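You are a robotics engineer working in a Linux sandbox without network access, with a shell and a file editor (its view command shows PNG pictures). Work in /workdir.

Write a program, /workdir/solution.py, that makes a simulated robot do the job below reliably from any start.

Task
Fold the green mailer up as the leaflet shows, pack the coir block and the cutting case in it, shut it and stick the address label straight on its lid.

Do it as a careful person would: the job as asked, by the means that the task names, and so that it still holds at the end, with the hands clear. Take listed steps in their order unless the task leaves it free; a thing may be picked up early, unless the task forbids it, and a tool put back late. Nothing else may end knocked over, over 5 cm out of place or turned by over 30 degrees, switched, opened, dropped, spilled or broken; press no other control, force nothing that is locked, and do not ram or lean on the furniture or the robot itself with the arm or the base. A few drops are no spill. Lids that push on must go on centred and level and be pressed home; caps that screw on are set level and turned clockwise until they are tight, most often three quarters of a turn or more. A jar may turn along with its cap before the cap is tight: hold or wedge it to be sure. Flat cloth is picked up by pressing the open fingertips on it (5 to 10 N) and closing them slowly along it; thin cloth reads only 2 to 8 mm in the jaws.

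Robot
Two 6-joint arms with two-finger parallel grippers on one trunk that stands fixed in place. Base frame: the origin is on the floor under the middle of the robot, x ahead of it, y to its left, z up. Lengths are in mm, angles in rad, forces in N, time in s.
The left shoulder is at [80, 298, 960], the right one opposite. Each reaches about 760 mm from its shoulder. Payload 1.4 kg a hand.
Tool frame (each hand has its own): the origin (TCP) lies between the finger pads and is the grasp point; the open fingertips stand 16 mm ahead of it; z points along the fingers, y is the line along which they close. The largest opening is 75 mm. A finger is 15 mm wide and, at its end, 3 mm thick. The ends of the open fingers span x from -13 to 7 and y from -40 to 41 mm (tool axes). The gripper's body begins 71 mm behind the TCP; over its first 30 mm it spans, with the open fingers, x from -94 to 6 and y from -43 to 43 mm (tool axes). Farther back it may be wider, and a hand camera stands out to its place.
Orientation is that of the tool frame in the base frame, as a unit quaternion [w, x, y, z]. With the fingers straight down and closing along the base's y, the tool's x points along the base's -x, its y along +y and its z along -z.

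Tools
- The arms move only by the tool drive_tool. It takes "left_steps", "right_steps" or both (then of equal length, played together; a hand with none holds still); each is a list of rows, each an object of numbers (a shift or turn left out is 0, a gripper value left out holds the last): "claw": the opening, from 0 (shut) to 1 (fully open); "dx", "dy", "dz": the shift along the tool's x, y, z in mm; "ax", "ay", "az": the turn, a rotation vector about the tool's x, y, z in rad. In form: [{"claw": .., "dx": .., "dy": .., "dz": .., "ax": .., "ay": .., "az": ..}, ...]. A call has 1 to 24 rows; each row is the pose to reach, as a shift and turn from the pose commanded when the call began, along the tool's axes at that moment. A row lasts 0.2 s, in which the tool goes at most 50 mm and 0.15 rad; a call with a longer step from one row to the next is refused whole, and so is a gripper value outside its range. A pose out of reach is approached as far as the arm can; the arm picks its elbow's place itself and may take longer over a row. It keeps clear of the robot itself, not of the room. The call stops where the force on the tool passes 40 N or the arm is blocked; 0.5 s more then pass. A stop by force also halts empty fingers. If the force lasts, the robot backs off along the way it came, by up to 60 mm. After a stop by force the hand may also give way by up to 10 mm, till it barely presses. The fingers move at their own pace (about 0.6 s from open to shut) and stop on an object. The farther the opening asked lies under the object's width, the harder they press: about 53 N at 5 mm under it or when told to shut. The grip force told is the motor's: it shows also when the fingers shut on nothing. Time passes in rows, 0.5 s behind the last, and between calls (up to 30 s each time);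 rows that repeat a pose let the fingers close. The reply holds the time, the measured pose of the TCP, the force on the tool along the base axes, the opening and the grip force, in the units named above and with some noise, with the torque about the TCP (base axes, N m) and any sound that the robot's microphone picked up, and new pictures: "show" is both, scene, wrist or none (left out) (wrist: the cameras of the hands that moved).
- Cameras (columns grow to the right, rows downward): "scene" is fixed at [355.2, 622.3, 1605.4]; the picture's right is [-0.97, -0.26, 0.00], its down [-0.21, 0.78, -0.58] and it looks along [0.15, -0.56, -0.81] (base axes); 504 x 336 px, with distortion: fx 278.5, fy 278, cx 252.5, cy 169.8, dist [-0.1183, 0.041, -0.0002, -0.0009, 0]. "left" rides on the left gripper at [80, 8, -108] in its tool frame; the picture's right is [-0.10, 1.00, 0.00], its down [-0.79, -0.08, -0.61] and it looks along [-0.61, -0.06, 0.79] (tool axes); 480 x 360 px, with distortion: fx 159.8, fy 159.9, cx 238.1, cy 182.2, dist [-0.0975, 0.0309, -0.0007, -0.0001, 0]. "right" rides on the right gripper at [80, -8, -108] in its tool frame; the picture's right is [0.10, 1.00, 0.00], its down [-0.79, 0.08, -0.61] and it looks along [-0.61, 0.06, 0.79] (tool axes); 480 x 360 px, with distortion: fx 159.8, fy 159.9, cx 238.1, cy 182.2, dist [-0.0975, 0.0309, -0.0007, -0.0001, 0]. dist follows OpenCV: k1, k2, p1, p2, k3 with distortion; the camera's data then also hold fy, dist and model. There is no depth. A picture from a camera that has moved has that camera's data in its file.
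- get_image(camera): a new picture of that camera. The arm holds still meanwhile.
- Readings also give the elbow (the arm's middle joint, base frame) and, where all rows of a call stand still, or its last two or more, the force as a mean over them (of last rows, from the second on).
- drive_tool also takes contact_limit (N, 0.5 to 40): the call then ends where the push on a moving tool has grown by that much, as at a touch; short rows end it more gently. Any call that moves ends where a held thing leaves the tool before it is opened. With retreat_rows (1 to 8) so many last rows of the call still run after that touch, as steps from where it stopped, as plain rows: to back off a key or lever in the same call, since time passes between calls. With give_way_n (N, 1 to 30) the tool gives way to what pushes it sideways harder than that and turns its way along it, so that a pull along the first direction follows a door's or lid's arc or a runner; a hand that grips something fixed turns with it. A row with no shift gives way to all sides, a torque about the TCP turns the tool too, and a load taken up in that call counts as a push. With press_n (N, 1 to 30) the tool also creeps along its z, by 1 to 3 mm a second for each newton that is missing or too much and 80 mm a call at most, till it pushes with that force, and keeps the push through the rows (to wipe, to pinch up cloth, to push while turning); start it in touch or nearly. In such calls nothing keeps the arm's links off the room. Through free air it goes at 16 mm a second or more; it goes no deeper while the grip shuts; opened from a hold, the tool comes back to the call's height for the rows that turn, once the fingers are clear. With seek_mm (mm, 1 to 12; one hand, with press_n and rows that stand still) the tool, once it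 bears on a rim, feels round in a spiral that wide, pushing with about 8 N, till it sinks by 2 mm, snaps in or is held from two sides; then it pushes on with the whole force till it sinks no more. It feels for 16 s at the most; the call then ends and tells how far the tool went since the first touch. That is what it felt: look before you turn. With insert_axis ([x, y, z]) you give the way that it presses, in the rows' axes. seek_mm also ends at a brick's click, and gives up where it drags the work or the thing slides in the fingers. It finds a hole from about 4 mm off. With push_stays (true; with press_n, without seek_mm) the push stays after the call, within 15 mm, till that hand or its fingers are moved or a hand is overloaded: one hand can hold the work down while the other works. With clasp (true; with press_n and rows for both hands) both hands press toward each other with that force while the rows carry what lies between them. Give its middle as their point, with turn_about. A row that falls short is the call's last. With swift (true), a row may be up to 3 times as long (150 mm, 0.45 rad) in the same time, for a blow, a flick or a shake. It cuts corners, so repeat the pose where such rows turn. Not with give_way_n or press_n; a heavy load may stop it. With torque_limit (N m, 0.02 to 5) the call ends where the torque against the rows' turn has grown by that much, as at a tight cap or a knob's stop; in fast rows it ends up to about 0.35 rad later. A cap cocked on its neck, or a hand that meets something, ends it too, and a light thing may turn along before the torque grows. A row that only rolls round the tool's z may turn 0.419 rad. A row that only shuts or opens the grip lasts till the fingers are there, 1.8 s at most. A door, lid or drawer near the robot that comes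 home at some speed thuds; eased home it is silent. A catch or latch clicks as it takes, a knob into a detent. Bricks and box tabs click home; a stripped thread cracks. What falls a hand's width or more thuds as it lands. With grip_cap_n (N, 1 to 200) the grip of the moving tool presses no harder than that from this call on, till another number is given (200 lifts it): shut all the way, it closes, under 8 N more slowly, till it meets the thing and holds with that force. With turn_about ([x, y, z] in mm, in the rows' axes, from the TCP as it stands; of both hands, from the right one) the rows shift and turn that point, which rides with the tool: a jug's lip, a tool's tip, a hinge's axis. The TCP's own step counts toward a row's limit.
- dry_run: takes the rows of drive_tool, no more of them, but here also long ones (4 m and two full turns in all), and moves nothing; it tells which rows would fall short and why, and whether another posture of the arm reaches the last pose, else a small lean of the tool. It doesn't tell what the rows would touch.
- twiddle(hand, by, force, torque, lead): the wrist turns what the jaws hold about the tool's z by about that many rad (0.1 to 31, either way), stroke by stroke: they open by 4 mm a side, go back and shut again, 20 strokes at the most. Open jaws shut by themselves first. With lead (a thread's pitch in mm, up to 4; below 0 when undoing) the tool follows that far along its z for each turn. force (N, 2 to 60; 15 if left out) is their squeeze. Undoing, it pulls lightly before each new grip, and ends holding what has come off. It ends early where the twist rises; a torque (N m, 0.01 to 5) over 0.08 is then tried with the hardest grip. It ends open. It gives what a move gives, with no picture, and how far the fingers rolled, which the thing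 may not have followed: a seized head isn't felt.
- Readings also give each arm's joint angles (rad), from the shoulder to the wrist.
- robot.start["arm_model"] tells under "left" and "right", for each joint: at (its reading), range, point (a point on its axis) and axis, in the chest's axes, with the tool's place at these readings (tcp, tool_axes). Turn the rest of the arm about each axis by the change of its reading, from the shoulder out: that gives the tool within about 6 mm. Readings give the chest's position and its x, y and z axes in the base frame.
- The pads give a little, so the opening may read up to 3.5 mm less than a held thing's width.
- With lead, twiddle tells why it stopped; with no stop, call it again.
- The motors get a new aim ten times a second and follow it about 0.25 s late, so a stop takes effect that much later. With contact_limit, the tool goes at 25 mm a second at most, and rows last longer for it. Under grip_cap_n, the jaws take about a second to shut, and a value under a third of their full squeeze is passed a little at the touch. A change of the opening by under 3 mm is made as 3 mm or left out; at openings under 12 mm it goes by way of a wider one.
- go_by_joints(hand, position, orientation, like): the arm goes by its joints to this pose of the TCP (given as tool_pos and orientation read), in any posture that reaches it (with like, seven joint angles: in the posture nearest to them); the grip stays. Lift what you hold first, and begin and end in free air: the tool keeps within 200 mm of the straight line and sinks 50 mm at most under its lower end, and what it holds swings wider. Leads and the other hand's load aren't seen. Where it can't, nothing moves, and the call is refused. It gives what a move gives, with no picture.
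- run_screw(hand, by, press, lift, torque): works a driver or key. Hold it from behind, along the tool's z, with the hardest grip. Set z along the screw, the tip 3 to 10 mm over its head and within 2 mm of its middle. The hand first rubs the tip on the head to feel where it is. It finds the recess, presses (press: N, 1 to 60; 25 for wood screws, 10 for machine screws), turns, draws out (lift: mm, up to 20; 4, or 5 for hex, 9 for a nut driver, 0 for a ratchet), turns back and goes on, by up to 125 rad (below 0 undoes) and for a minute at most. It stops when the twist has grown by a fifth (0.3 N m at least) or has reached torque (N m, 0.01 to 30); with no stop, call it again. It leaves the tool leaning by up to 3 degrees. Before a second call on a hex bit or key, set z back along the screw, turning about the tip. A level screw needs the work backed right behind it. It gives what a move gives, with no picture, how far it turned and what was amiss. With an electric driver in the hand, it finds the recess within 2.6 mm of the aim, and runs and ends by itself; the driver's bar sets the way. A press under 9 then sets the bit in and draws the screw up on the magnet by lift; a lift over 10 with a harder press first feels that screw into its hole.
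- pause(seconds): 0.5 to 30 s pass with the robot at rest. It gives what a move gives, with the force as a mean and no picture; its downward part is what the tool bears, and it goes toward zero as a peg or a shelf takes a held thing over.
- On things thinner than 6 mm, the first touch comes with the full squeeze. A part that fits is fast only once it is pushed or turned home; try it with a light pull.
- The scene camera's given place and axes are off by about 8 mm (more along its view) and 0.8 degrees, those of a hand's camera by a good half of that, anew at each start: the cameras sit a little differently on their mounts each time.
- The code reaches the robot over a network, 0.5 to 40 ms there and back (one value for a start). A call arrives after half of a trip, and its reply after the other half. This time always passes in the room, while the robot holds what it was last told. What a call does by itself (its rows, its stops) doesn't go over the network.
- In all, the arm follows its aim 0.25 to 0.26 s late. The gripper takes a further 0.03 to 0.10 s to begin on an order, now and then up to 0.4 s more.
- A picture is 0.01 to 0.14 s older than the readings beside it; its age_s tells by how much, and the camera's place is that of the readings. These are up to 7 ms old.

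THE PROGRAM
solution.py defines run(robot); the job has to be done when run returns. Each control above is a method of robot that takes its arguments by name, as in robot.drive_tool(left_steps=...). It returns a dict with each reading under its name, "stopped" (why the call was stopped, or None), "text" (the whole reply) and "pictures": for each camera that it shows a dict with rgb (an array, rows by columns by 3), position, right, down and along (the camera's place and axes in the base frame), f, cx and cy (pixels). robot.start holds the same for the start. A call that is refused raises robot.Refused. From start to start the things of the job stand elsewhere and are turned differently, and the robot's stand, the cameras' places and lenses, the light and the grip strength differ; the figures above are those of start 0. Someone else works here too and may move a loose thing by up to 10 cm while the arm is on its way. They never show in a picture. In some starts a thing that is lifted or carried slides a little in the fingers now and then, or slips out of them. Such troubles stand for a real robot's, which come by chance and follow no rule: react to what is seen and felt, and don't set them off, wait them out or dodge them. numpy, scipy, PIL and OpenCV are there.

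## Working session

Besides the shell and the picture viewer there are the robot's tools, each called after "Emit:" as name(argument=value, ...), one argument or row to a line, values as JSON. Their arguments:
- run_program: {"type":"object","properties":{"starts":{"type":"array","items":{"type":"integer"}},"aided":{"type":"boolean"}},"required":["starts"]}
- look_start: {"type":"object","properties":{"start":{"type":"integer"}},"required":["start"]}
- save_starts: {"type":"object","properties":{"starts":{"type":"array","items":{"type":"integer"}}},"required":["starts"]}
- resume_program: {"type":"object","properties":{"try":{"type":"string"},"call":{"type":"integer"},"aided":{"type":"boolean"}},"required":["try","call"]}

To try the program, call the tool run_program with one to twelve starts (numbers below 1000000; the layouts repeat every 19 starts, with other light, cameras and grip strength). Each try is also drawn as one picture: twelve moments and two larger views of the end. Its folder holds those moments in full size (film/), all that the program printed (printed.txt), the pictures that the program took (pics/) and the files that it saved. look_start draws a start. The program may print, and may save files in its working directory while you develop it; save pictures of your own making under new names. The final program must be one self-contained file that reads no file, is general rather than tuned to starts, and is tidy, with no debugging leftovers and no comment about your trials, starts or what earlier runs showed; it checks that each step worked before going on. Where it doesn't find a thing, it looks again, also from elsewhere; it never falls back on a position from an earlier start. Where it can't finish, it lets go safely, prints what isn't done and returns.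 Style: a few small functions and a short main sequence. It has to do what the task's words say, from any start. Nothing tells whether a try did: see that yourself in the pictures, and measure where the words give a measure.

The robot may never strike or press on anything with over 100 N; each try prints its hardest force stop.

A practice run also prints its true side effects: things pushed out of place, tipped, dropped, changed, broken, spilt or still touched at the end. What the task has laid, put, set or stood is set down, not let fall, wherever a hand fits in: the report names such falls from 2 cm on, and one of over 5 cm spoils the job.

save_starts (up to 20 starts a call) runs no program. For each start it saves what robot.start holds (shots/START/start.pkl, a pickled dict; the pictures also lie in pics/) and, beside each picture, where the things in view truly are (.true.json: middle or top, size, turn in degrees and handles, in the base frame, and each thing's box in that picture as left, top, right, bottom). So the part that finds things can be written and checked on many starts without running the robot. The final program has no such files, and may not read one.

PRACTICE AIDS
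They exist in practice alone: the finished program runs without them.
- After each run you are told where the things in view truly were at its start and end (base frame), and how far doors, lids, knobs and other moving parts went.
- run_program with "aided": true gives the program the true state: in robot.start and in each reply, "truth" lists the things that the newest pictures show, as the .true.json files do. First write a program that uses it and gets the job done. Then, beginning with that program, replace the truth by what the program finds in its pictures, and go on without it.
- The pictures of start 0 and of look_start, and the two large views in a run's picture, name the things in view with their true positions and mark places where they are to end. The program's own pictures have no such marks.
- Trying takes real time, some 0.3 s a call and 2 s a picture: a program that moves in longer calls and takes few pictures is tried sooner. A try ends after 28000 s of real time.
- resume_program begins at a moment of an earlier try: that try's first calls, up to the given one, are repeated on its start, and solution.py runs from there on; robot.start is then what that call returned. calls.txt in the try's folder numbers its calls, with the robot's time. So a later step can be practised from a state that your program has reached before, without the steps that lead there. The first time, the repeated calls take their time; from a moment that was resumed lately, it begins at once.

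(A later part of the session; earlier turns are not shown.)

```bash
cd /workdir && cat lg; cat b; cat build; for r in 105_start48 105_start50 105_start60; do echo "### $r"; ./lg $r '===== fold_back' '===== fold_right_ears' 40; done
```

```text
#!/bin/bash
# ./lg RUN from-pattern to-pattern [n]
sed -n "/$2/,/$3/p" /workdir/runs/$1/log.txt | sed -E 's/ (front|back|Lfear|Lbear|Rfear|Rbear|Louter|Router|Ltop|Rtop|Linner|Rinner):(8[0-9]|9[0-9])(\/[0-9?]+)?//g; s/; the commanded pose.*//' | cut -c1-175 | head -${4:-60}
#!/bin/bash
# ./b [extra cfg] : dev build with the usual quiet list
/workdir/build "dict(quiet=('travel','survey','rest','stroke','park','settle','pick','bring','set_down'), $1)"
#!/bin/bash
# ./build 'dict(...)' -> dev solution.py ; ./build final
cd /workdir; cat $(LC_ALL=C ls src/[0-9]*.py) > fold.py; python3 -m py_compile fold.py || exit 1
if [ "$1" = final ]; then cp fold.py solution.py; else (cat fold.py; echo; echo "CFG = ${1:-dict()}"; cat devlib.py) > solution.py; fi
### 105_start48
===== fold_back call 148 402s
   searched 0.69 109 -> 0.71 115
152 LOOK fold_back r 0.71/115 [451  53   0] 63.5 tilt [-1.  0.] err [-4.   8.4] -2.8 floor:16/? back:15/13 Lfear:-11/-12 Rfear:-15/-12
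154 press r [  8 -50   3] d [-2  1 -4] 
156 LOOK take_flap l 0.93/128 [454  45  -2] 66.2 tilt [ 0.  -0.2] err [-0.2  1.7] -0.1 back:13/13 Lfear:-11/-12 Rfear:-15/-12
158 take_flap l [227  50  42] d [-3  1  1] 
159 pinch l [227  50  42] d [-4  1 -1] w 2.1 
160 !! the right forearm leant on something, up to 4 N
160 fold_back l [ 45  50 181] d [10 -1  1] w 2.1 
161 lift_off r [  8 -50  23] d [-10   6 -13] 
162 fold_back r [ -90 -110  110] d [-2 -1 -2] 
164 fold_back l [-98  50 102] d [-5 -1 -1] w 2.1 
166 fold_back l [ 55  50 181] d [ 3 -3  4] w 2.1 
===== fold_right_ears call 166 477s
### 105_start50
===== fold_back call 162 425s
166 LOOK fold_back r 0.95/138 [444  54   1] 65.4 tilt [ 0.2 -0. ] err [2.3 5.1] -0.3 floor:17/? back:17/16 Lfear:-12/-12 Rfear:-12/-12
168 press r [  8 -50   3] d [-2  5 -5] 
170 LOOK take_flap l 0.94/134 [442  55   4] 66.0 tilt [-0.4  0.4] err [1.4 8.1] 0.3 back:16/16 Lfear:-12/-12 Rfear:-14/-12
172 take_flap l [225  50  50] d [ 2 -5  3] 
173 pinch l [225  50  50] d [ 0 -3  1] w 2.0 
174 fold_back l [ 45  50 181] d [2 0 0] w 2.0 
175 lift_off r [  8 -50  23] d [-3  4 -8] 
176 fold_back r [ -90 -110  110] d [-3 -1 -3] 
178 fold_back l [-98  50 102] d [ 1  0 -2] w 2.0 
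180 fold_back l [ 55  50 181] d [-1  7 -7] w 2.0 
===== fold_right_ears call 180 499s
### 105_start60
===== fold_back call 142 373s
146 LOOK fold_back r 0.87/136 [468  33   1] 65.4 tilt [-0.2 -0. ] err [-1.  -0.4] -0.8 floor:12/? back:12/11 Lfear:-11/-14 Rfear:-15/-14
148 press r [  8 -50   3] d [-2  3 -3] 
150 LOOK take_flap l 0.94/134 [467  32  -1] 66.0 tilt [ 0.1 -0.3] err [-1.2 -0.5] -0.2 back:11/12 Lfear:-11/-14 Rfear:-15/-14
152 take_flap l [228  50  35] d [-2 -1  0] 
153 pinch l [228  50  35] d [ 2 -5  0] w 2.2 
154 fold_back l [ 45  50 181] d [ 3 -5  5] w 2.2 
155 lift_off r [  8 -50  23] d [ -4   5 -10] 
156 fold_back r [ -90 -110  110] d [-2  0 -5] 
158 fold_back l [-98  50 102] d [-7 -2  3] w 2.2 
160 fold_back l [ 55  50 181] d [ 4 -2  2] w 1.9 
===== fold_right_ears call 160 451s
```

```bash
cd /workdir && ls runs/105_start50 | head -80 | tr '\n' ' '; echo; ./lg 105_start50 '===== fold_right_ears' '===== xx' 30; ./lg 105_start60 '===== fold_right_ears' '===== xx' 30; cat sheet.py; cat devlib.py | head -120
```

```text
c001_scene.jpg c002_left.jpg c003_right.jpg c007_left.jpg c009_left.jpg c011_left.jpg c013_left.jpg c015_left.jpg c018_left.jpg c021_left.jpg c023_left.jpg c025_left.jpg c029_right.jpg c031_right.jpg c033_right.jpg c035_right.jpg c037_right.jpg c039_right.jpg c041_right.jpg c044_right.jpg c047_right.jpg c051_left.jpg c053_right.jpg c056_left.jpg c058_left.jpg c060_left.jpg c073_left.jpg c075_left.jpg c090_left.jpg c094_left.jpg c097_left.jpg c101_left.jpg c104_left.jpg c108_left.jpg c111_left.jpg c115_left.jpg c118_left.jpg c121_left.jpg c125_left.jpg c127_right.jpg c137_left.jpg c140_left.jpg c153_left.jpg c162_left.jpg c166_right.jpg c170_left.jpg c184_right.jpg c187_right.jpg c197_left.jpg c198_left.jpg c199_left.jpg c200_left.jpg c203_left.jpg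 c210_right.jpg c213_right.jpg c223_left.jpg c224_left.jpg c225_left.jpg c226_left.jpg c229_left.jpg c236_right.jpg c239_right.jpg c249_left.jpg c250_left.jpg c251_left.jpg c252_left.jpg c255_left.jpg c262_right.jpg c272_left.jpg c273_left.jpg c274_left.jpg c275_left.jpg c278_left.jpg c285_right.jpg c288_right.jpg calibrate.pkl calls.txt clear_table.pkl crease_walls.pkl data.pkl 
===== fold_right_ears call 180 499s
   spot fold_right_ears<run [425. 140.] 24 edge 336
181 carry l [145  50 182] d [ 2  2 -4] w 2.0 
182 fold_right_ears l [ 55  50 181] d [ -1   7 -17] w 2.0 
   searched 0.56 99 -> 0.63 114
184 LOOK fold_right_ears r 0.63/114 [390 149 -10] 23.7 tilt [1.8 0.4] err [15.3 22.6] -1.1 back:71/40 lid:11/49 flap:3/-1 Lfear:-12/? Rfear:-14/-12
185 set_back l [ 67  50 181] d [  1   7 -15] w 2.0 
   searched 0.28 17 -> 0.2 17
   searched 0.16 17 -> 0.23 21
TROUBLE the mailer was not seen fold_right_ears:1484 fold_ears:1456 fold_ear:1300 look:738
188 release l [ 67  50 181] d [-8  2 -6] 
189 release r [  88 -187  101] d [0 2 1] 
190 withdraw l [ 71 107 221] d [-1  0  0] 
191 withdraw l [ 71 107 271] d [-1  1 -1] 
192 withdraw r [  50 -222  148] d [-1 -3 -3] 
193 withdraw r [  50 -222  198] d [-2 -1 -2] 
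   options 0.91/200 0.76/154 0.91/199 0.91/200 0.91/201
197 LOOK review l 0.91/201 [359 127   0] 25.7 tilt [0.1 0.3] err [0.2 6.9] 0.1 back:44/42 lid:41/45 flap:3/-2 Lfear:-11/-12 Rfear:-12/-12
   options 0.93/202 0.93/203 0.93/201 0.93/202 0.78/121
198 LOOK review l 0.93/203 [358 127   1] 25.7 tilt [0.2 0.3] err [-0.2  7.1] 0.2 back:44/42 lid:42/45 Lfear:-11/-12 Rfear:-12/-12
   options 0.92/200 0.93/200 0.93/200 0.94/200 0.94/200
199 LOOK review l 0.94/200 [358 127   1] 25.7 tilt [0.3 0.2] err [-0.2  7.1] 0.2 back:43/42 lid:43/45 Lfear:-10/-12 Rfear:-12/-12
   options 0.95/203 0.95/204 0.86/190 0.86/190 0.86/190
200 LOOK review l 0.95/204 [358 127   1] 25.7 tilt [0.2 0.3] err [-0.3  7.1] 0.2 back:43/42 lid:43/45 Lfear:-10/-12 Rfear:-11/-12
203 LOOK take_flap l 0.86/161 [359 123   2] 26.0 tilt [-1.  0.] err [0.8 2.4] 0.4 back:41/42 lid:44/45 Lfear:-10/-12 Rfear:-13/?
205 take_flap l [106  50 161] d [-2  0 -3] 
206 pinch l [106  50 161] d [-2  0 -4] w 2.0 
   spot fold_right_ears<run [425. 140.] 24 edge 336
207 carry l [174  33 161] d [-2  4 -3] w 2.0 
208 fold_right_ears l [106  50 161] d [  1   6 -14] w 2.0 
===== fold_right_ears call 160 451s
   spot fold_right_ears<run [425. 140.] 24 edge 285
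161 carry l [156  84 181] d [ 2 -1  1] w 1.9 
162 fold_right_ears l [ 55  50 181] d [ 2  0 -3] w 2.2 
   searched 0.62 119 -> 0.77 149
164 LOOK fold_right_ears r 0.77/149 [407 144  -6] 23.3 tilt [ 1.2 -0.5] err [5.1 2. ] -1.0 back:74/56 lid:13/39 flap:2/-6 Lfear:-11/? Rfear:-15/-14
165 set_back l [ 67  50 181] d [ 7  2 -5] w 2.2 
   searched 0.64 54 -> 0.43 32
167 LOOK fold_ear r 0.64/54 [406 140  -5] 24.4 tilt [1.  0.5] err [ 4.8 -2.4] 0.1 back:73/53 lid:13/41 flap:1/-8 Lfear:-11/? Rfear:-15/?
168 fold_ear r [  76 -127    9] d [ 3 -4  2] 
169 fold_ear r [ 35 -60  21] d [ -6 -38 -10] 
171 fold_ear r [  26 -138   94] d [ 1 -1 -2] 
   searched 0.11 15 -> 0.37 67
   searched 0.09 16 -> 0.21 59
TROUBLE the mailer was not seen fold_right_ears:1484 fold_ears:1456 fold_ear:1300 look:738
174 release l [ 67  50 181] d [-1  4 -8] 
175 release r [ -87 -187  103] d [ 1 -3 -1] 
176 withdraw l [ 71 107 221] d [-1  1 -3] 
177 withdraw l [ 71 107 271] d [-1  2 -2] 
178 withdraw r [-126 -215  155] d [-1  0  1] 
179 withdraw r [-126 -215  205] d [-1  1  2] 
   options 0.91/208 0.90/208 0.91/208 0.91/209 0.91/208
183 LOOK review l 0.91/209 [351 137  -1] 22.6 tilt [0.2 0.3] err [-0.2 -3.5] 0.1 back:49/49 lid:31/32 Lfear:-12/-14 Rfear:-14/-14 Rbear:78/?
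   options 0.93/208 0.93/210 0.93/208 0.93/209 0.69/133
184 LOOK review l 0.93/210 [350 137   0] 22.6 tilt [0.3 0.4] err [-0.4 -3.5] 0.1 back:49/49 lid:32/32 Lfear:-13/-14 Rfear:-14/-14 Rbear:77/?
   options 0.94/207 0.94/210 0.94/211 0.94/207 0.94/208
185 LOOK review l 0.94/211 [350 138  -1] 22.6 tilt [0.4 0.6] err [-0.4 -3.4] 0.1 back:49/49 lid:32/32 Lfear:-13/-14 Rfear:-14/-14 Rbear:10/?
   options 0.94/211 0.94/211 0.87/199 0.87/197 0.87/197
186 LOOK review l 0.94/211 [350 138  -1] 22.6 tilt [0.4 0.5] err [-0.5 -3.4] 0.2 back:49/49 lid:31/32 Lfear:-13/-14 Rfear:-14/-14 Rbear:9/?
189 LOOK take_flap l 0.89/175 [348 137   1] 23.1 tilt [-0.  0.] err [-3.4 -4.1] 0.7 back:49/49 lid:32/32 Lfear:-13/-14 Rfear:-17/? Rbear:9/?
#!/usr/bin/env python3
"""sheet.py RUN cam [cols] [scale] [from] [to] [crop x0 y0 x1 y1] -> tmp/c.png"""
import sys,glob,cv2,numpy as np,os
run=(glob.glob(f'/workdir/runs/{sys.argv[1]}') or sorted(glob.glob(f'/workdir/runs/{sys.argv[1]}*')))[-1] if sys.argv[1]!='last' else max(glob.glob('/workdir/runs/*'),key=lambda p:int(os.path.basename(p).split('_')[0]))
cam=sys.argv[2]; a=sys.argv[3:]
cols=int(a[0]) if a else 4; sc=float(a[1]) if len(a)>1 else 0.7
lo=int(a[2]) if len(a)>2 else 0; hi=int(a[3]) if len(a)>3 else 9999
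fs=[f for f in sorted(glob.glob(run+'/c*.jpg')+glob.glob(run+'/*/c*.jpg')) or sorted(glob.glob(run+'/pics/*.png')) if any(c in os.path.basename(f) for c in cam.split(',')) and lo<=int(os.path.basename(f).split('_')[0].lstrip('c'))<=hi]
ims=[]
for f in fs:
    im=cv2.imread(f)
    if len(a)>4: x0,y0,x1,y1=map(int,a[4:8]); im=im[y0:y1,x0:x1]
    else: im=cv2.copyMakeBorder(im,0,360-im.shape[0],0,504-im.shape[1],0)
    im=cv2.resize(im,None,fx=sc,fy=sc,interpolation=cv2.INTER_AREA if sc<1 else cv2.INTER_CUBIC)
    cv2.putText(im,os.path.basename(f)[:-4],(3,14),0,0.5,(0,255,255),1); ims.append(im)
while len(ims)%cols: ims.append(ims[0]*0)
if not ims: ims=[np.zeros((8,8,3),np.uint8)]*cols
cv2.imwrite('/workdir/tmp/c.png',np.vstack([np.hstack(ims[i:i+cols]) for i in range(0,len(ims),cols)]))
print(run,len(fs))


# ======== development harness (not part of the final program)
import pickle, sys, time, traceback
np.set_printoptions(precision=1, suppress=True, linewidth=220)
PEND = ['']; RES = ['']; LOG = None; NCALL = [0]; TRUTH = {}; DATA = dict(moves=[], shots=[]); T0 = time.time()
def say(*a): print(*a, file=LOG, flush=True)
def where():
    f = sys._getframe(2); names = []
    while f:
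        if f.f_code.co_name not in ('play', 'move', 'go', 'travel_to_joints', '<listcomp>', '_play', 'call', '_call', 'view', 'attempt', '<lambda>'): names.append(f'{f.f_code.co_name}')
        if len(names) == 2: break
        f = f.f_back
    return '<'.join(names)
SHORT = lambda k: k.replace('green mailer ', '').replace('right ', 'R').replace('left ', 'L').replace(' wall', '').replace('wall ', '').replace('front ear', 'fear').replace('back ear', 'bear').replace('tuck ', '').replace('lid wing', 'wing')
def truth_pose(T):
    loc = {'Louter': (0, 95.7, 1, 0), 'Router': (0, -95.7, -1, 0), 'front': (-51.5, 0, 1, -90), 'back': (51.5, 0, -1, -90)}
    ks = [k for k in loc if k in T]
    if not ks: return None
    yaw = np.degrees(np.angle(sum(np.exp(1j * np.radians(bearing(np.array(T[k]['axis']) * loc[k][2]) + loc[k][3])) for k in ks)))
    c = [np.array(T[k]['pivot']) - turn(Z, yaw) @ vec(*loc[k][:2], 0) for k in ks] + ([np.array(T['green mailer']['centre'])] if 'green mailer' in T else [])
    return flat(*np.mean(c, 0)[:2], yaw)
def truth_text():
    p = truth_pose(TRUTH)
    inside = ''.join(f' {k[:4]}{p.inverse(TRUTH[k]["centre"]).round().astype(int)}' for k in CONTENTS if p and k in TRUTH and norm(p.p - TRUTH[k]['centre']) < 90)
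    return inside + ' ' + ' '.join(f'{k}:{t["now"]:.0f}' for k, t in TRUTH.items() if abs(t.get('now', 0)) > 2.5 and not (abs(t['now'] - 89) < 4 and k[1:] in ('outer', 'inner', 'top', 'fear', 'bear'))) + (f' @{p.p[:2].round().astype(int)} {p.yaw:.1f}' if p else '') + (f' tilt {TRUTH["green mailer"]["tilt"]}' if TRUTH.get('green mailer', {}).get('tilt') else '')
_call0, _play0 = Rig.call, Rig.play
def _call(rig, control, **kw):
    if control == 'drive_tool' and any(k in where() for k in CFG.get('show', ())) and not where().startswith('travel'): kw['show'] = 'wrist'
    NCALL[0] += 1; r = _call0(rig, control, **kw)
    if r.get('pictures'): TRUTH.clear(); TRUTH.update({SHORT(t['name']): t for t in r.get('truth', [])})
    extra = [l[:170] for l in r['text'].split('\n') if not l.startswith(('left_', 'right_', 'chest', 'time_s', 'pictures', 'truth')) and 'joints allow' not in l and 'stops so far' not in l and l.strip() not in ('', 'taken')]
    if extra: say(NCALL[0], '!!', *extra, *([f"{k} {r[k]}" for k in ('left_tool_pos', 'left_contact_force', 'left_joint angles', 'right_tool_pos', 'right_contact_force', 'right_joint angles')] if r.get('stopped') else []))
    PEND[0] = ('| ' + truth_text()) if 'show' in kw and TRUTH else ''
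    for cam, pic in (r.get('pictures') or {}).items(): cv2.imwrite(f'c{NCALL[0]:03d}_{cam}.jpg', pic['rgb'][..., ::-1], [1, 97])
    if control == 'get_image' and kw['camera'] != 'scene':
        a = rig.left if kw['camera'] == 'left' else rig.right; DATA['shots'].append((NCALL[0], a.name, a.q, a.drift, truth_pose(TRUTH), dict(TRUTH), a.pose(a.at) @ a.mount, a.frame, dict(rig.angles), where(), {k: v for k, v in r['pictures'][a.name].items() if k in ('f', 'fy', 'cx', 'cy', 'dist')}))
    return r
def _play(rig, plans, **kw):
    _play0(rig, plans, **kw)
    for a in plans:
        DATA['moves'].append((NCALL[0], a.name, a.wanted, a.sent, a.q, a.drift, norm(a.push), where()))
        g, m = a.frame.inverse @ a.pose(a.wanted), a.frame.inverse @ a.pose(a.q)
        if not CFG.get('quiet') or not any(k in where() for k in CFG['quiet']):
            say(NCALL[0], where().split('<')[0], a.name[0], g.p.round().astype(int), 'd', (m.p - g.p).round().astype(int), *(['w', a.width] if abs(a.width - a.gap) > 1.2 else []), PEND[0] if a is list(plans)[-1] else '')
Rig.call, Rig.play = _call, _play
def run(robot):
    global LOG
    if CFG.get('resume'): robot.start['pictures'] = {k: dict(position=NIL, right=X, down=Y, along=Z) for k in ('left', 'right')}
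    LOG = open('log.txt', 'w'); rig = Rig(robot); names = [s.__name__ for s in STEPS]; first = 0
    if CFG.get('resume'):
        f = CFG['resume']
        if not isinstance(f, str): f = min(f, key=lambda f: sum(norm(d['q'] - a.q) for a, d in zip(rig.arms, pickle.load(open(f'/workdir/runs/{f}.pkl', 'rb'))[0]['arms'])))
        RES[0] = f; rig.end = 660; say('resume', f); state, NCALL[0] = pickle.load(open(f'/workdir/runs/{f}.pkl', 'rb')); first = CFG.get('first') or f.split('/')[1].split('-')[0]; first = names.index(first.get(f, f.split('/')[1]) if isinstance(first, dict) else first)
        for a, d in zip(rig.arms, state.pop('arms')): a.__dict__.update(unpack(d))
        a0, d0 = rig.angles, rig.doubts; rig.__dict__.update(unpack(state)); rig.angles, rig.doubts = {**a0, **rig.angles}, {**d0, **rig.doubts}
    try:
        for step in list(STEPS)[first:]:
            state = pack_({k: v for k, v in rig.__dict__.items() if k not in ('robot', 'arms', 'left', 'right', 'heard')}); state['arms'] = [pack_(a.__dict__) for a in rig.arms]
            pickle.dump((state, NCALL[0]), open(step.__name__ + '.pkl', 'wb')); say('=====', step.__name__, 'call', NCALL[0], f'{time.time() - T0:.0f}s')
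            if step.__name__ == CFG.get('stop'): break
            if not attempt(rig, step): say('GAVE UP'); print('GAVE UP', step.__name__); break
    except Exception as e:
        say('FAILED', repr(e)[:300], *[f'{f.name}:{f.lineno}' for f in traceback.extract_tb(e.__traceback__)[1:]]); print('FAILED', step.__name__, repr(e)[:200])
    say('end', NCALL[0], f'{time.time() - T0:.0f}s')
    pickle.dump(pack_(DATA), open('data.pkl', 'wb'))
def pack_(x):
    if isinstance(x, LabelHold): return ('Hold', x.__dict__)
    if isinstance(x, Pose): return ('Pose', x.p, x.R)
    if isinstance(x, dict): return {k: pack_(v) for k, v in x.items()}
    if type(x) in (list, tuple): return type(x)(pack_(v) for v in x)
    return x
def unpack(x):
    if type(x) is tuple and len(x) == 2 and isinstance(x[0], str) and x[0] == 'Hold': return LabelHold(**x[1])
    if type(x) is tuple and len(x) == 3 and isinstance(x[0], str) and x[0] == 'Pose': return Pose(x[1], x[2])
    if isinstance(x, dict): return {k: unpack(v) for k, v in x.items()}
    if type(x) in (list, tuple): return type(x)(unpack(v) for v in x)
    return x
_solve0 = solve_calibration
def solve_calibration(rig, shots):
    DATA['cal'] = ([[(q, v.pose) for q, v in t] for t in shots], [a.mount for a in rig.arms]); r = _solve0(rig, shots)
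    say('cal', [len(s) for s in shots], round(r, 2), rig.left.frame.p, round(rig.left.frame.yaw, 1), truth_text(), *[(a.offset * 1000).round().astype(int) for a in rig.arms], *[a.shift for a in rig.arms]); return r

_look0 = Rig.look
def _look(rig, arm, *a, **k):
    FITS.clear(); view = _look0(rig, arm, *a, **k); SEEN[0] = max(FITS, key=Sighting.worth); len(a) and say('   options', *[f'{x.match:.2f}/{x.count}' for x in FITS[:len(a) + 1]]); f = arm.frame; t = truth_pose(TRUTH)
    say(NCALL[0], 'LOOK', where().split('<')[0], arm.name[0], f'{SEEN[0].match:.2f}/{SEEN[0].count}', (f.p - vec(0, 0, TABLE)).round().astype(int), f'{f.yaw:.1f}', 'tilt', turn_of(levelled(f).R.T @ f.R)[:2], *([] if t is None else ['err', (f.p - t.p)[:2], round(wrap(f.yaw - t.yaw), 1)]),
        *[f'{SHORT(k)}:{v:.0f}/{TRUTH.get(SHORT(k), {}).get("now", np.nan):.0f}'.replace('nan', '?') for k, v in rig.angles.items() if abs(v) > 3 or abs(TRUTH.get(SHORT(k), {}).get('now', 0)) > 3])
    return view
Rig.look = _look
_offset0 = label_offset
def label_offset(view, expected):
    r = _offset0(view, expected); t = TRUTH.get('address label'); seen = expected @ r
    if t: say('   label seen', seen.p.round(), round(seen.yaw, 1), 'true', t['centre'], t['yaw'], t.get('tilt'), 'box', truth_text())
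    return r
SEEN = [None]; FITS = []; _fit0, _search0, _thing0, _spot0 = fit_mailer, search_mailer, search_thing, best_spot
def fit_mailer(*a, **k): SEEN[0] = _fit0(*a, **k); FITS.append(SEEN[0]); return SEEN[0]
def search_mailer(*a, **k):
    old = SEEN[0]; r = _search0(*a, **k); SEEN[0] = r
    if 'look' in where(): say('   searched', round(old.match, 2), old.count, '->', round(r.match, 2), r.count)
    return r
def search_thing(view, name, *a, **k):
    p, s = _thing0(view, name, *a, **k); t = TRUTH.get(name.replace('label', 'address label').replace('packed ', ''))
    say(NCALL[0], 'THING', name, p.p[:2].round(), round(p.yaw), round(s, 2), *(['err', p.p[:2] - t['centre'][:2], round(wrap(p.yaw - t['yaw'], 90), 1)] if t else [])); return p, s
def best_spot(rig, near, *a, **k):
    r = _spot0(rig, near, *a, **k); say('   spot', where(), r.p[:2].round(), round(r.yaw), 'edge', round(rig.edge)); return r
_plan0 = plan_label
def plan_label(*a): r = _plan0(*a); say('  ', r); return r
_withdraw0 = withdraw
def withdraw(rig):
    e = sys.exc_info()[1]; say('TROUBLE', str(e)[:120], *[f'{f.name}:{f.lineno}' for f in traceback.extract_tb(e.__traceback__)[1:] if f.name[0] != '_']); _withdraw0(rig)
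_mt0 = measure_table
def measure_table(rig, views): _mt0(rig, views); say('table', round(rig.edge), round(rig.end))
exec(CFG.get('hack', ''))
```

```bash
cd /workdir && ls runs | awk -F_ '{print $1}' | sort -n | uniq -c | tail -12 | tr '\n' ';'; echo; for r in $(ls runs | grep -E '^(9[0-9]|10[0-9])_' | sort -n); do f=runs/$r/log.txt; if grep -q '===== fold_back' $f && grep -q '===== fold_right_ears' $f; then echo "$r $(sed -n '/===== fold_back/,/===== fold_right_side/p' $f | grep -E 'LOOK take_flap' | head -1 | sed -E 's/.*(err [^a-z]*).*(back:[0-9/?-]+).*/\1 \2/') | $(sed -n '/===== fold_back/,/===== fold_right_ears/p' $f | grep -E 'fold_back l' | sed -E 's/.* d //; s/ w .*//' | tr '\n' ' ') | $(sed -n '/===== fold_right_ears/,/===== fold_right_side/p' $f | grep -E 'LOOK' | head -1 | grep -oE ' (back|lid):[0-9/?-]+' | tr '\n' ' ')"; fi; done
```

```text
      1 094;      1 095;      1 096;      1 097;     10 098;      1 099;      1 100;      1 101;     10 102;      1 103;     10 104;     12 105;
102_start20 err [1.2 2. ] 1.0  back:13/13 | [ 5 -1  2] [-4  0 -2] [ 1 -2  3]  |  back:81/82  lid:6/4 
102_start21 err [1.2 4.9] 0.1  back:13/14 | [ 3 -3  2] [-5 -1 -2] [ 2 -1  2]  |  back:79/80  lid:7/5 
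102_start24 err [0.5 5.6] 0.7  back:14/14 | [ 9  0 -1] [-9  0 -2] [ 0 -1  1]  |  back:84/87  lid:4/2 
102_start25 err [1.4 6.1] 0.9  back:14/14 | [ 2 -1  3] [-5 -1 -2] [ 2 -2  3]  |  back:81/81  lid:7/6 
102_start26 err [1.5 1.8] 0.2  back:13/13 | [ 8 -2  5] [-5 -1 -1] [ 2 -4  6]  |  back:83/84  lid:6/4 
102_start27 err [0.1 5.8] 0.4  back:14/14 | [10  1 -3] [-4  1 -5] [ 1  1 -2]  |  back:83/85  lid:4/2 
102_start28 err [0.6 5.1] -0.1  back:15/14 | [ 0 -2  1] [-6  1 -2] [ 1 -2  2]  |  back:80/81  lid:7/5 
102_start29 err [-1.8  2. ] -0.1  back:16/16 | [ 3 -1  3] [-2  1 -2] [2 0 3]  |  back:80/81  lid:7/5 
102_start31 err [0.2 8.2] 0.3  back:13/13 | [10  2 -4] [-5  0 -4] [ 2  1 -1]  |  back:84/86  lid:4/2 
102_start33 err [0.  6.4] -0.4  back:12/12 | [10 -1  6] [-4 -1 -1] [ 4 -2  6]  |  back:83/83  lid:7/6 
104_start21 err [1.1 5.5] 0.2  back:12/13 | [ 2 -3  5] [-5  0  0] [ 3 -3  6]  |  back:82/83  lid:7/5 
104_start25 err [-0.1  5.1] 0.5  back:14/14 | [11  0  2] [-6 -2  0] [ 2 -2  4]  |  back:84/85  lid:5/4 
104_start28 err [1.2 5.8] -0.4  back:14/14 | [ 2 -3  2] [-7  1 -3] [ 2 -2  2]  |  back:79/79  lid:7/5 
104_start32 err [-0.1 -1.3] -0.0  back:15/15 | [ 4 -1 -2] [-4  0 -4] [ 0  0 -2]  |  back:84/86  lid:5/2 
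104_start35 err [1.  2.6] 0.5  back:14/14 | [11  1  0] [-7 -3 -1] [ 2 -3  2]  |  back:85/86  lid:5/3 
104_start37 err [1.2 1.5] 0.5  back:15/15 | [10 -2  2] [-5 -2 -2] [ 2 -3  4]  |  back:83/85  lid:6/3 
104_start40 err [0.4 6.2] 0.5  back:15/14 | [10 -2  3] [-6  0 -2] [ 2 -3  3]  |  back:80/81  lid:7/6 
104_start41 err [-1.6 -0.1] -0.1  back:15/15 | [11 -4  5] [-4 -2  0] [ 4 -5  6]  |  back:76/77  lid:8/6 
104_start43 err [-0.3  5. ] 0.5  back:16/16 | [2 0 1] [-4  1 -3] [1 0 2]  |  back:81/82  lid:6/4 
104_start45 err [-1.   2.5] 0.3  back:16/16 | [2 1 0] [-2  0 -3] [1 0 1]  |  back:82/83  lid:5/3 
105_start32 err [ 0.2 -0.5] 0.1  back:14/15 | [ 0 -3  0] [-6 -1 -4] [ 1 -1  1]  |  back:84/86  lid:5/2 
105_start38 err [1.  1.9] 0.4  back:12/13 | [ 0 -5  4] [-4  0 -1] [ 3 -4  6]  |  back:81/82  lid:6/5 
105_start40 err [-0.1  5.5] 0.6  back:15/15 | [ 0 -1  1] [-6  2 -2] [ 2 -1  2]  |  back:83/84  lid:6/4 
105_start42 err [0.  6.6] 0.5  back:12/13 | [0 0 3] [-1 -1 -1] [ 2 -3  4]  |  back:76/76  lid:7/7 
105_start46 err [0.5 6.5] 0.4  back:14/14 | [0 0 1] [-6 -2 -2] [ 1 -1  4]  |  back:83/84  lid:5/4 
105_start48 err [-0.2  1.7] -0.1  back:13/13 | [10 -1  1] [-5 -1 -1] [ 3 -3  4]  |  back:85/86  lid:6/4 
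105_start49 err [0.2 6.3] 0.9  back:13/13 | [ 4 -1  4] [-8 -4  1] [ 4 -5  7]  |  back:84/85  lid:5/5 
105_start50 err [1.4 8.1] 0.3  back:16/16 | [2 0 0] [ 1  0 -2] [-1  7 -7]  |  back:71/40  lid:11/49 
105_start53 err [-1.1  4.5] 0.5  back:15/15 | [ 2 -3  2] [-6 -1 -1] [ 2 -2  5]  |  back:87/87  lid:5/4 
105_start55 err [0.3 0.9] 0.5  back:16/15 | [ 1 -1  3] [-3 -2 -1] [ 4 -5  5]  |  back:86/86  lid:6/5 
105_start60 err [-1.2 -0.5] -0.2  back:11/12 | [ 3 -5  5] [-7 -2  3] [ 4 -2  2]  |  back:74/56  lid:13/39 
105_start62 err [-0.1  5.6] 0.7  back:12/12 | [-2  0  1] [-4  0 -1] [ 1 -2  3]  |  back:83/85  lid:6/3 
```

```bash
cd /workdir && for r in 105_start48 105_start46 105_start55; do echo "### $r"; ./lg $r '===== fold_right_side' '===== lean' 22; done
```

```text
### 105_start48
===== fold_right_side call 189 571s
190 set_back l [ 48  50 181] d [-1  1 -1] w 2.1 
192 LOOK roll_side r 0.94/231 [416 134  -1] 24.0 tilt [ 0.1 -0.3] err [ 1.7 -1.2] -0.8 lid:3/4 Lfear:-11/-12
193 raise_side l [ 48  76 213] d [-1  2 -2] w 2.1 
194 raise_side r [  -5 -200   10] d [-1  2 -1] 
195 raise_side l [ 48  50 181] d [1 1 2] w 2.1 
196 raise_side l [ 48  50 181] d [ 2  3 -1] w 2.1 
197 LOOK raise_side r 0.88/188 [404 132   2] 24.7 tilt [0.8 0.2] err [-1.3 -3. ] -0.1 lid:4/4 Lfear:-12/-12 Router:10/8 Rtop:5/5 Rinner:4/5
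198 set_back l [ 48  50 181] d [ 1  3 -1] w 2.1 
199 raise_side r [  -5 -109  107] d [-1  6  1] 
200 raise_side r [  5 -93  83] d [-9  8 -8] 
201 raise_side r [ 26 -88  55] d [-9  7 -9] 
   options 0.96/139 0.62/118
202 LOOK roll_side r 0.96/139 [409 131   2] 24.4 tilt [ 0.3 -0.2] err [ 2.9 -3.7] -0.4 lid:4/4 Lfear:-12/? Rtop:75/99 Rinner:35/16
203 roll_side r [ 26 -88  31] d [-3  7  1] 
204 lock_side r [ 26 -90  22] d [1 7 6] 
205 lock_side r [ 26 -92  30] d [3 1 1] w 8.5 
206 lock_side r [ 26 -92  30] d [3 0 0] w 9.2 
207 lock_side r [ 26 -92  11] d [ 5  0 17] w 9.4 
208 !! heard: click
208 lock_side r [ 26 -92  11] d [ 6  0 10] w 9.4 
209 lock_side r [ 26 -92  11] d [ 4 -1 -3] w 9.4 
### 105_start46
===== fold_right_side call 164 531s
165 set_back l [ 48  50 181] d [2 1 1] w 2.1 
167 LOOK roll_side r 0.92/212 [325 205   0] 32.5 tilt [ 0.6 -1. ] err [0.8 4.1] -0.2 lid:3/6 Lfear:-12/?
168 raise_side l [ 48  76 213] d [ 1  5 -4] w 2.1 
169 raise_side r [  -5 -200   10] d [-1  1 -3] 
170 raise_side l [ 48  50 181] d [5 1 3] w 2.1 
171 raise_side l [ 48  50 181] d [5 2 2] w 2.1 
172 LOOK raise_side r 0.84/157 [323 209   2] 32.7 tilt [1.1 0. ] err [-2.9  3.3] -0.0 lid:4/5 Lfear:-12/? Router:6/6 Rtop:4/5 Rinner:4/5
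173 set_back l [ 48  50 181] d [5 2 2] w 2.1 
174 raise_side r [  -5 -109  107] d [-3 10  1] 
175 raise_side r [  5 -93  83] d [-14   8 -15] 
176 raise_side r [ 26 -88  55] d [-20  -7 -24] 
   options 0.90/109 0.92/153
177 LOOK roll_side r 0.92/153 [325 208   3] 32.4 tilt [ 0.5 -0.5] err [0.6 5.1] -0.4 lid:5/7 Lfear:-12/? Rtop:25/26 Rinner:4/-1
TROUBLE the right side panel did not come up fold_right_side:1491 fold_side:1467 roll_side:1407
178 release l [ 48  50 181] d [ 0  2 -3] 
179 release r [ 26 -86  54] d [ -8  -3 -16] 
180 withdraw l [ 48 107 222] d [-1  1 -2] 
181 withdraw l [ 48 107 272] d [0 1 2] 
182 withdraw r [-22 -87 104] d [-1  1 -2] 
183 withdraw r [-22 -87 154] d [-2  0  0] 
   options 0.96/171 0.97/172 0.97/171 0.78/109 0.84/114
### 105_start55
===== fold_right_side call 184 566s
185 set_back l [ 48  50 181] d [ 2  3 -1] w 2.0 
187 LOOK roll_side r 0.93/210 [386 122   0] 24.7 tilt [ 0.3 -1.4] err [ 3.1 -2. ] -0.1 lid:2/6 Lfear:-13/?
188 raise_side l [ 48  76 213] d [ 3  2 -1] w 2.0 
189 raise_side r [  -5 -200   10] d [-2  1 -3] 
190 raise_side l [ 48  50 181] d [3 2 1] w 2.0 
191 raise_side l [ 48  50 181] d [ 4  3 -1] w 2.0 
192 LOOK raise_side r 0.86/164 [383 122   3] 24.4 tilt [ 0.6 -0.1] err [-1.8 -3.9] 0.2 lid:4/5 Lfear:-12/? Router:3/8 Rtop:4/6 Rinner:4/5
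193 set_back l [ 48  50 181] d [3 3 0] w 2.0 
194 raise_side r [  -5 -109  107] d [-2  9  2] 
195 raise_side r [  5 -93  83] d [-14   8 -14] 
196 raise_side r [ 26 -88  55] d [-20  -5 -22] 
   options 0.77/101 0.91/134
197 LOOK roll_side r 0.91/134 [382 119   4] 24.5 tilt [ 0.3 -0.5] err [ 2.9 -2.7] -0.3 lid:5/8 Lfear:-12/? Rtop:27/26
TROUBLE the right side panel did not come up fold_right_side:1491 fold_side:1467 roll_side:1407
198 release l [ 48  50 181] d [-4  3 -6] 
199 release r [ 28 -86  54] d [ -9  -3 -16] 
200 withdraw l [ 48 107 222] d [-1  2  0] 
201 withdraw l [ 48 107 272] d [ 0  2 -1] 
202 withdraw r [-20 -86 104] d [ 0  0 -1] 
203 withdraw r [-20 -86 154] d [ 1 -1  1] 
   options 0.95/189 0.95/189 0.95/189 0.80/131 0.85/135
```

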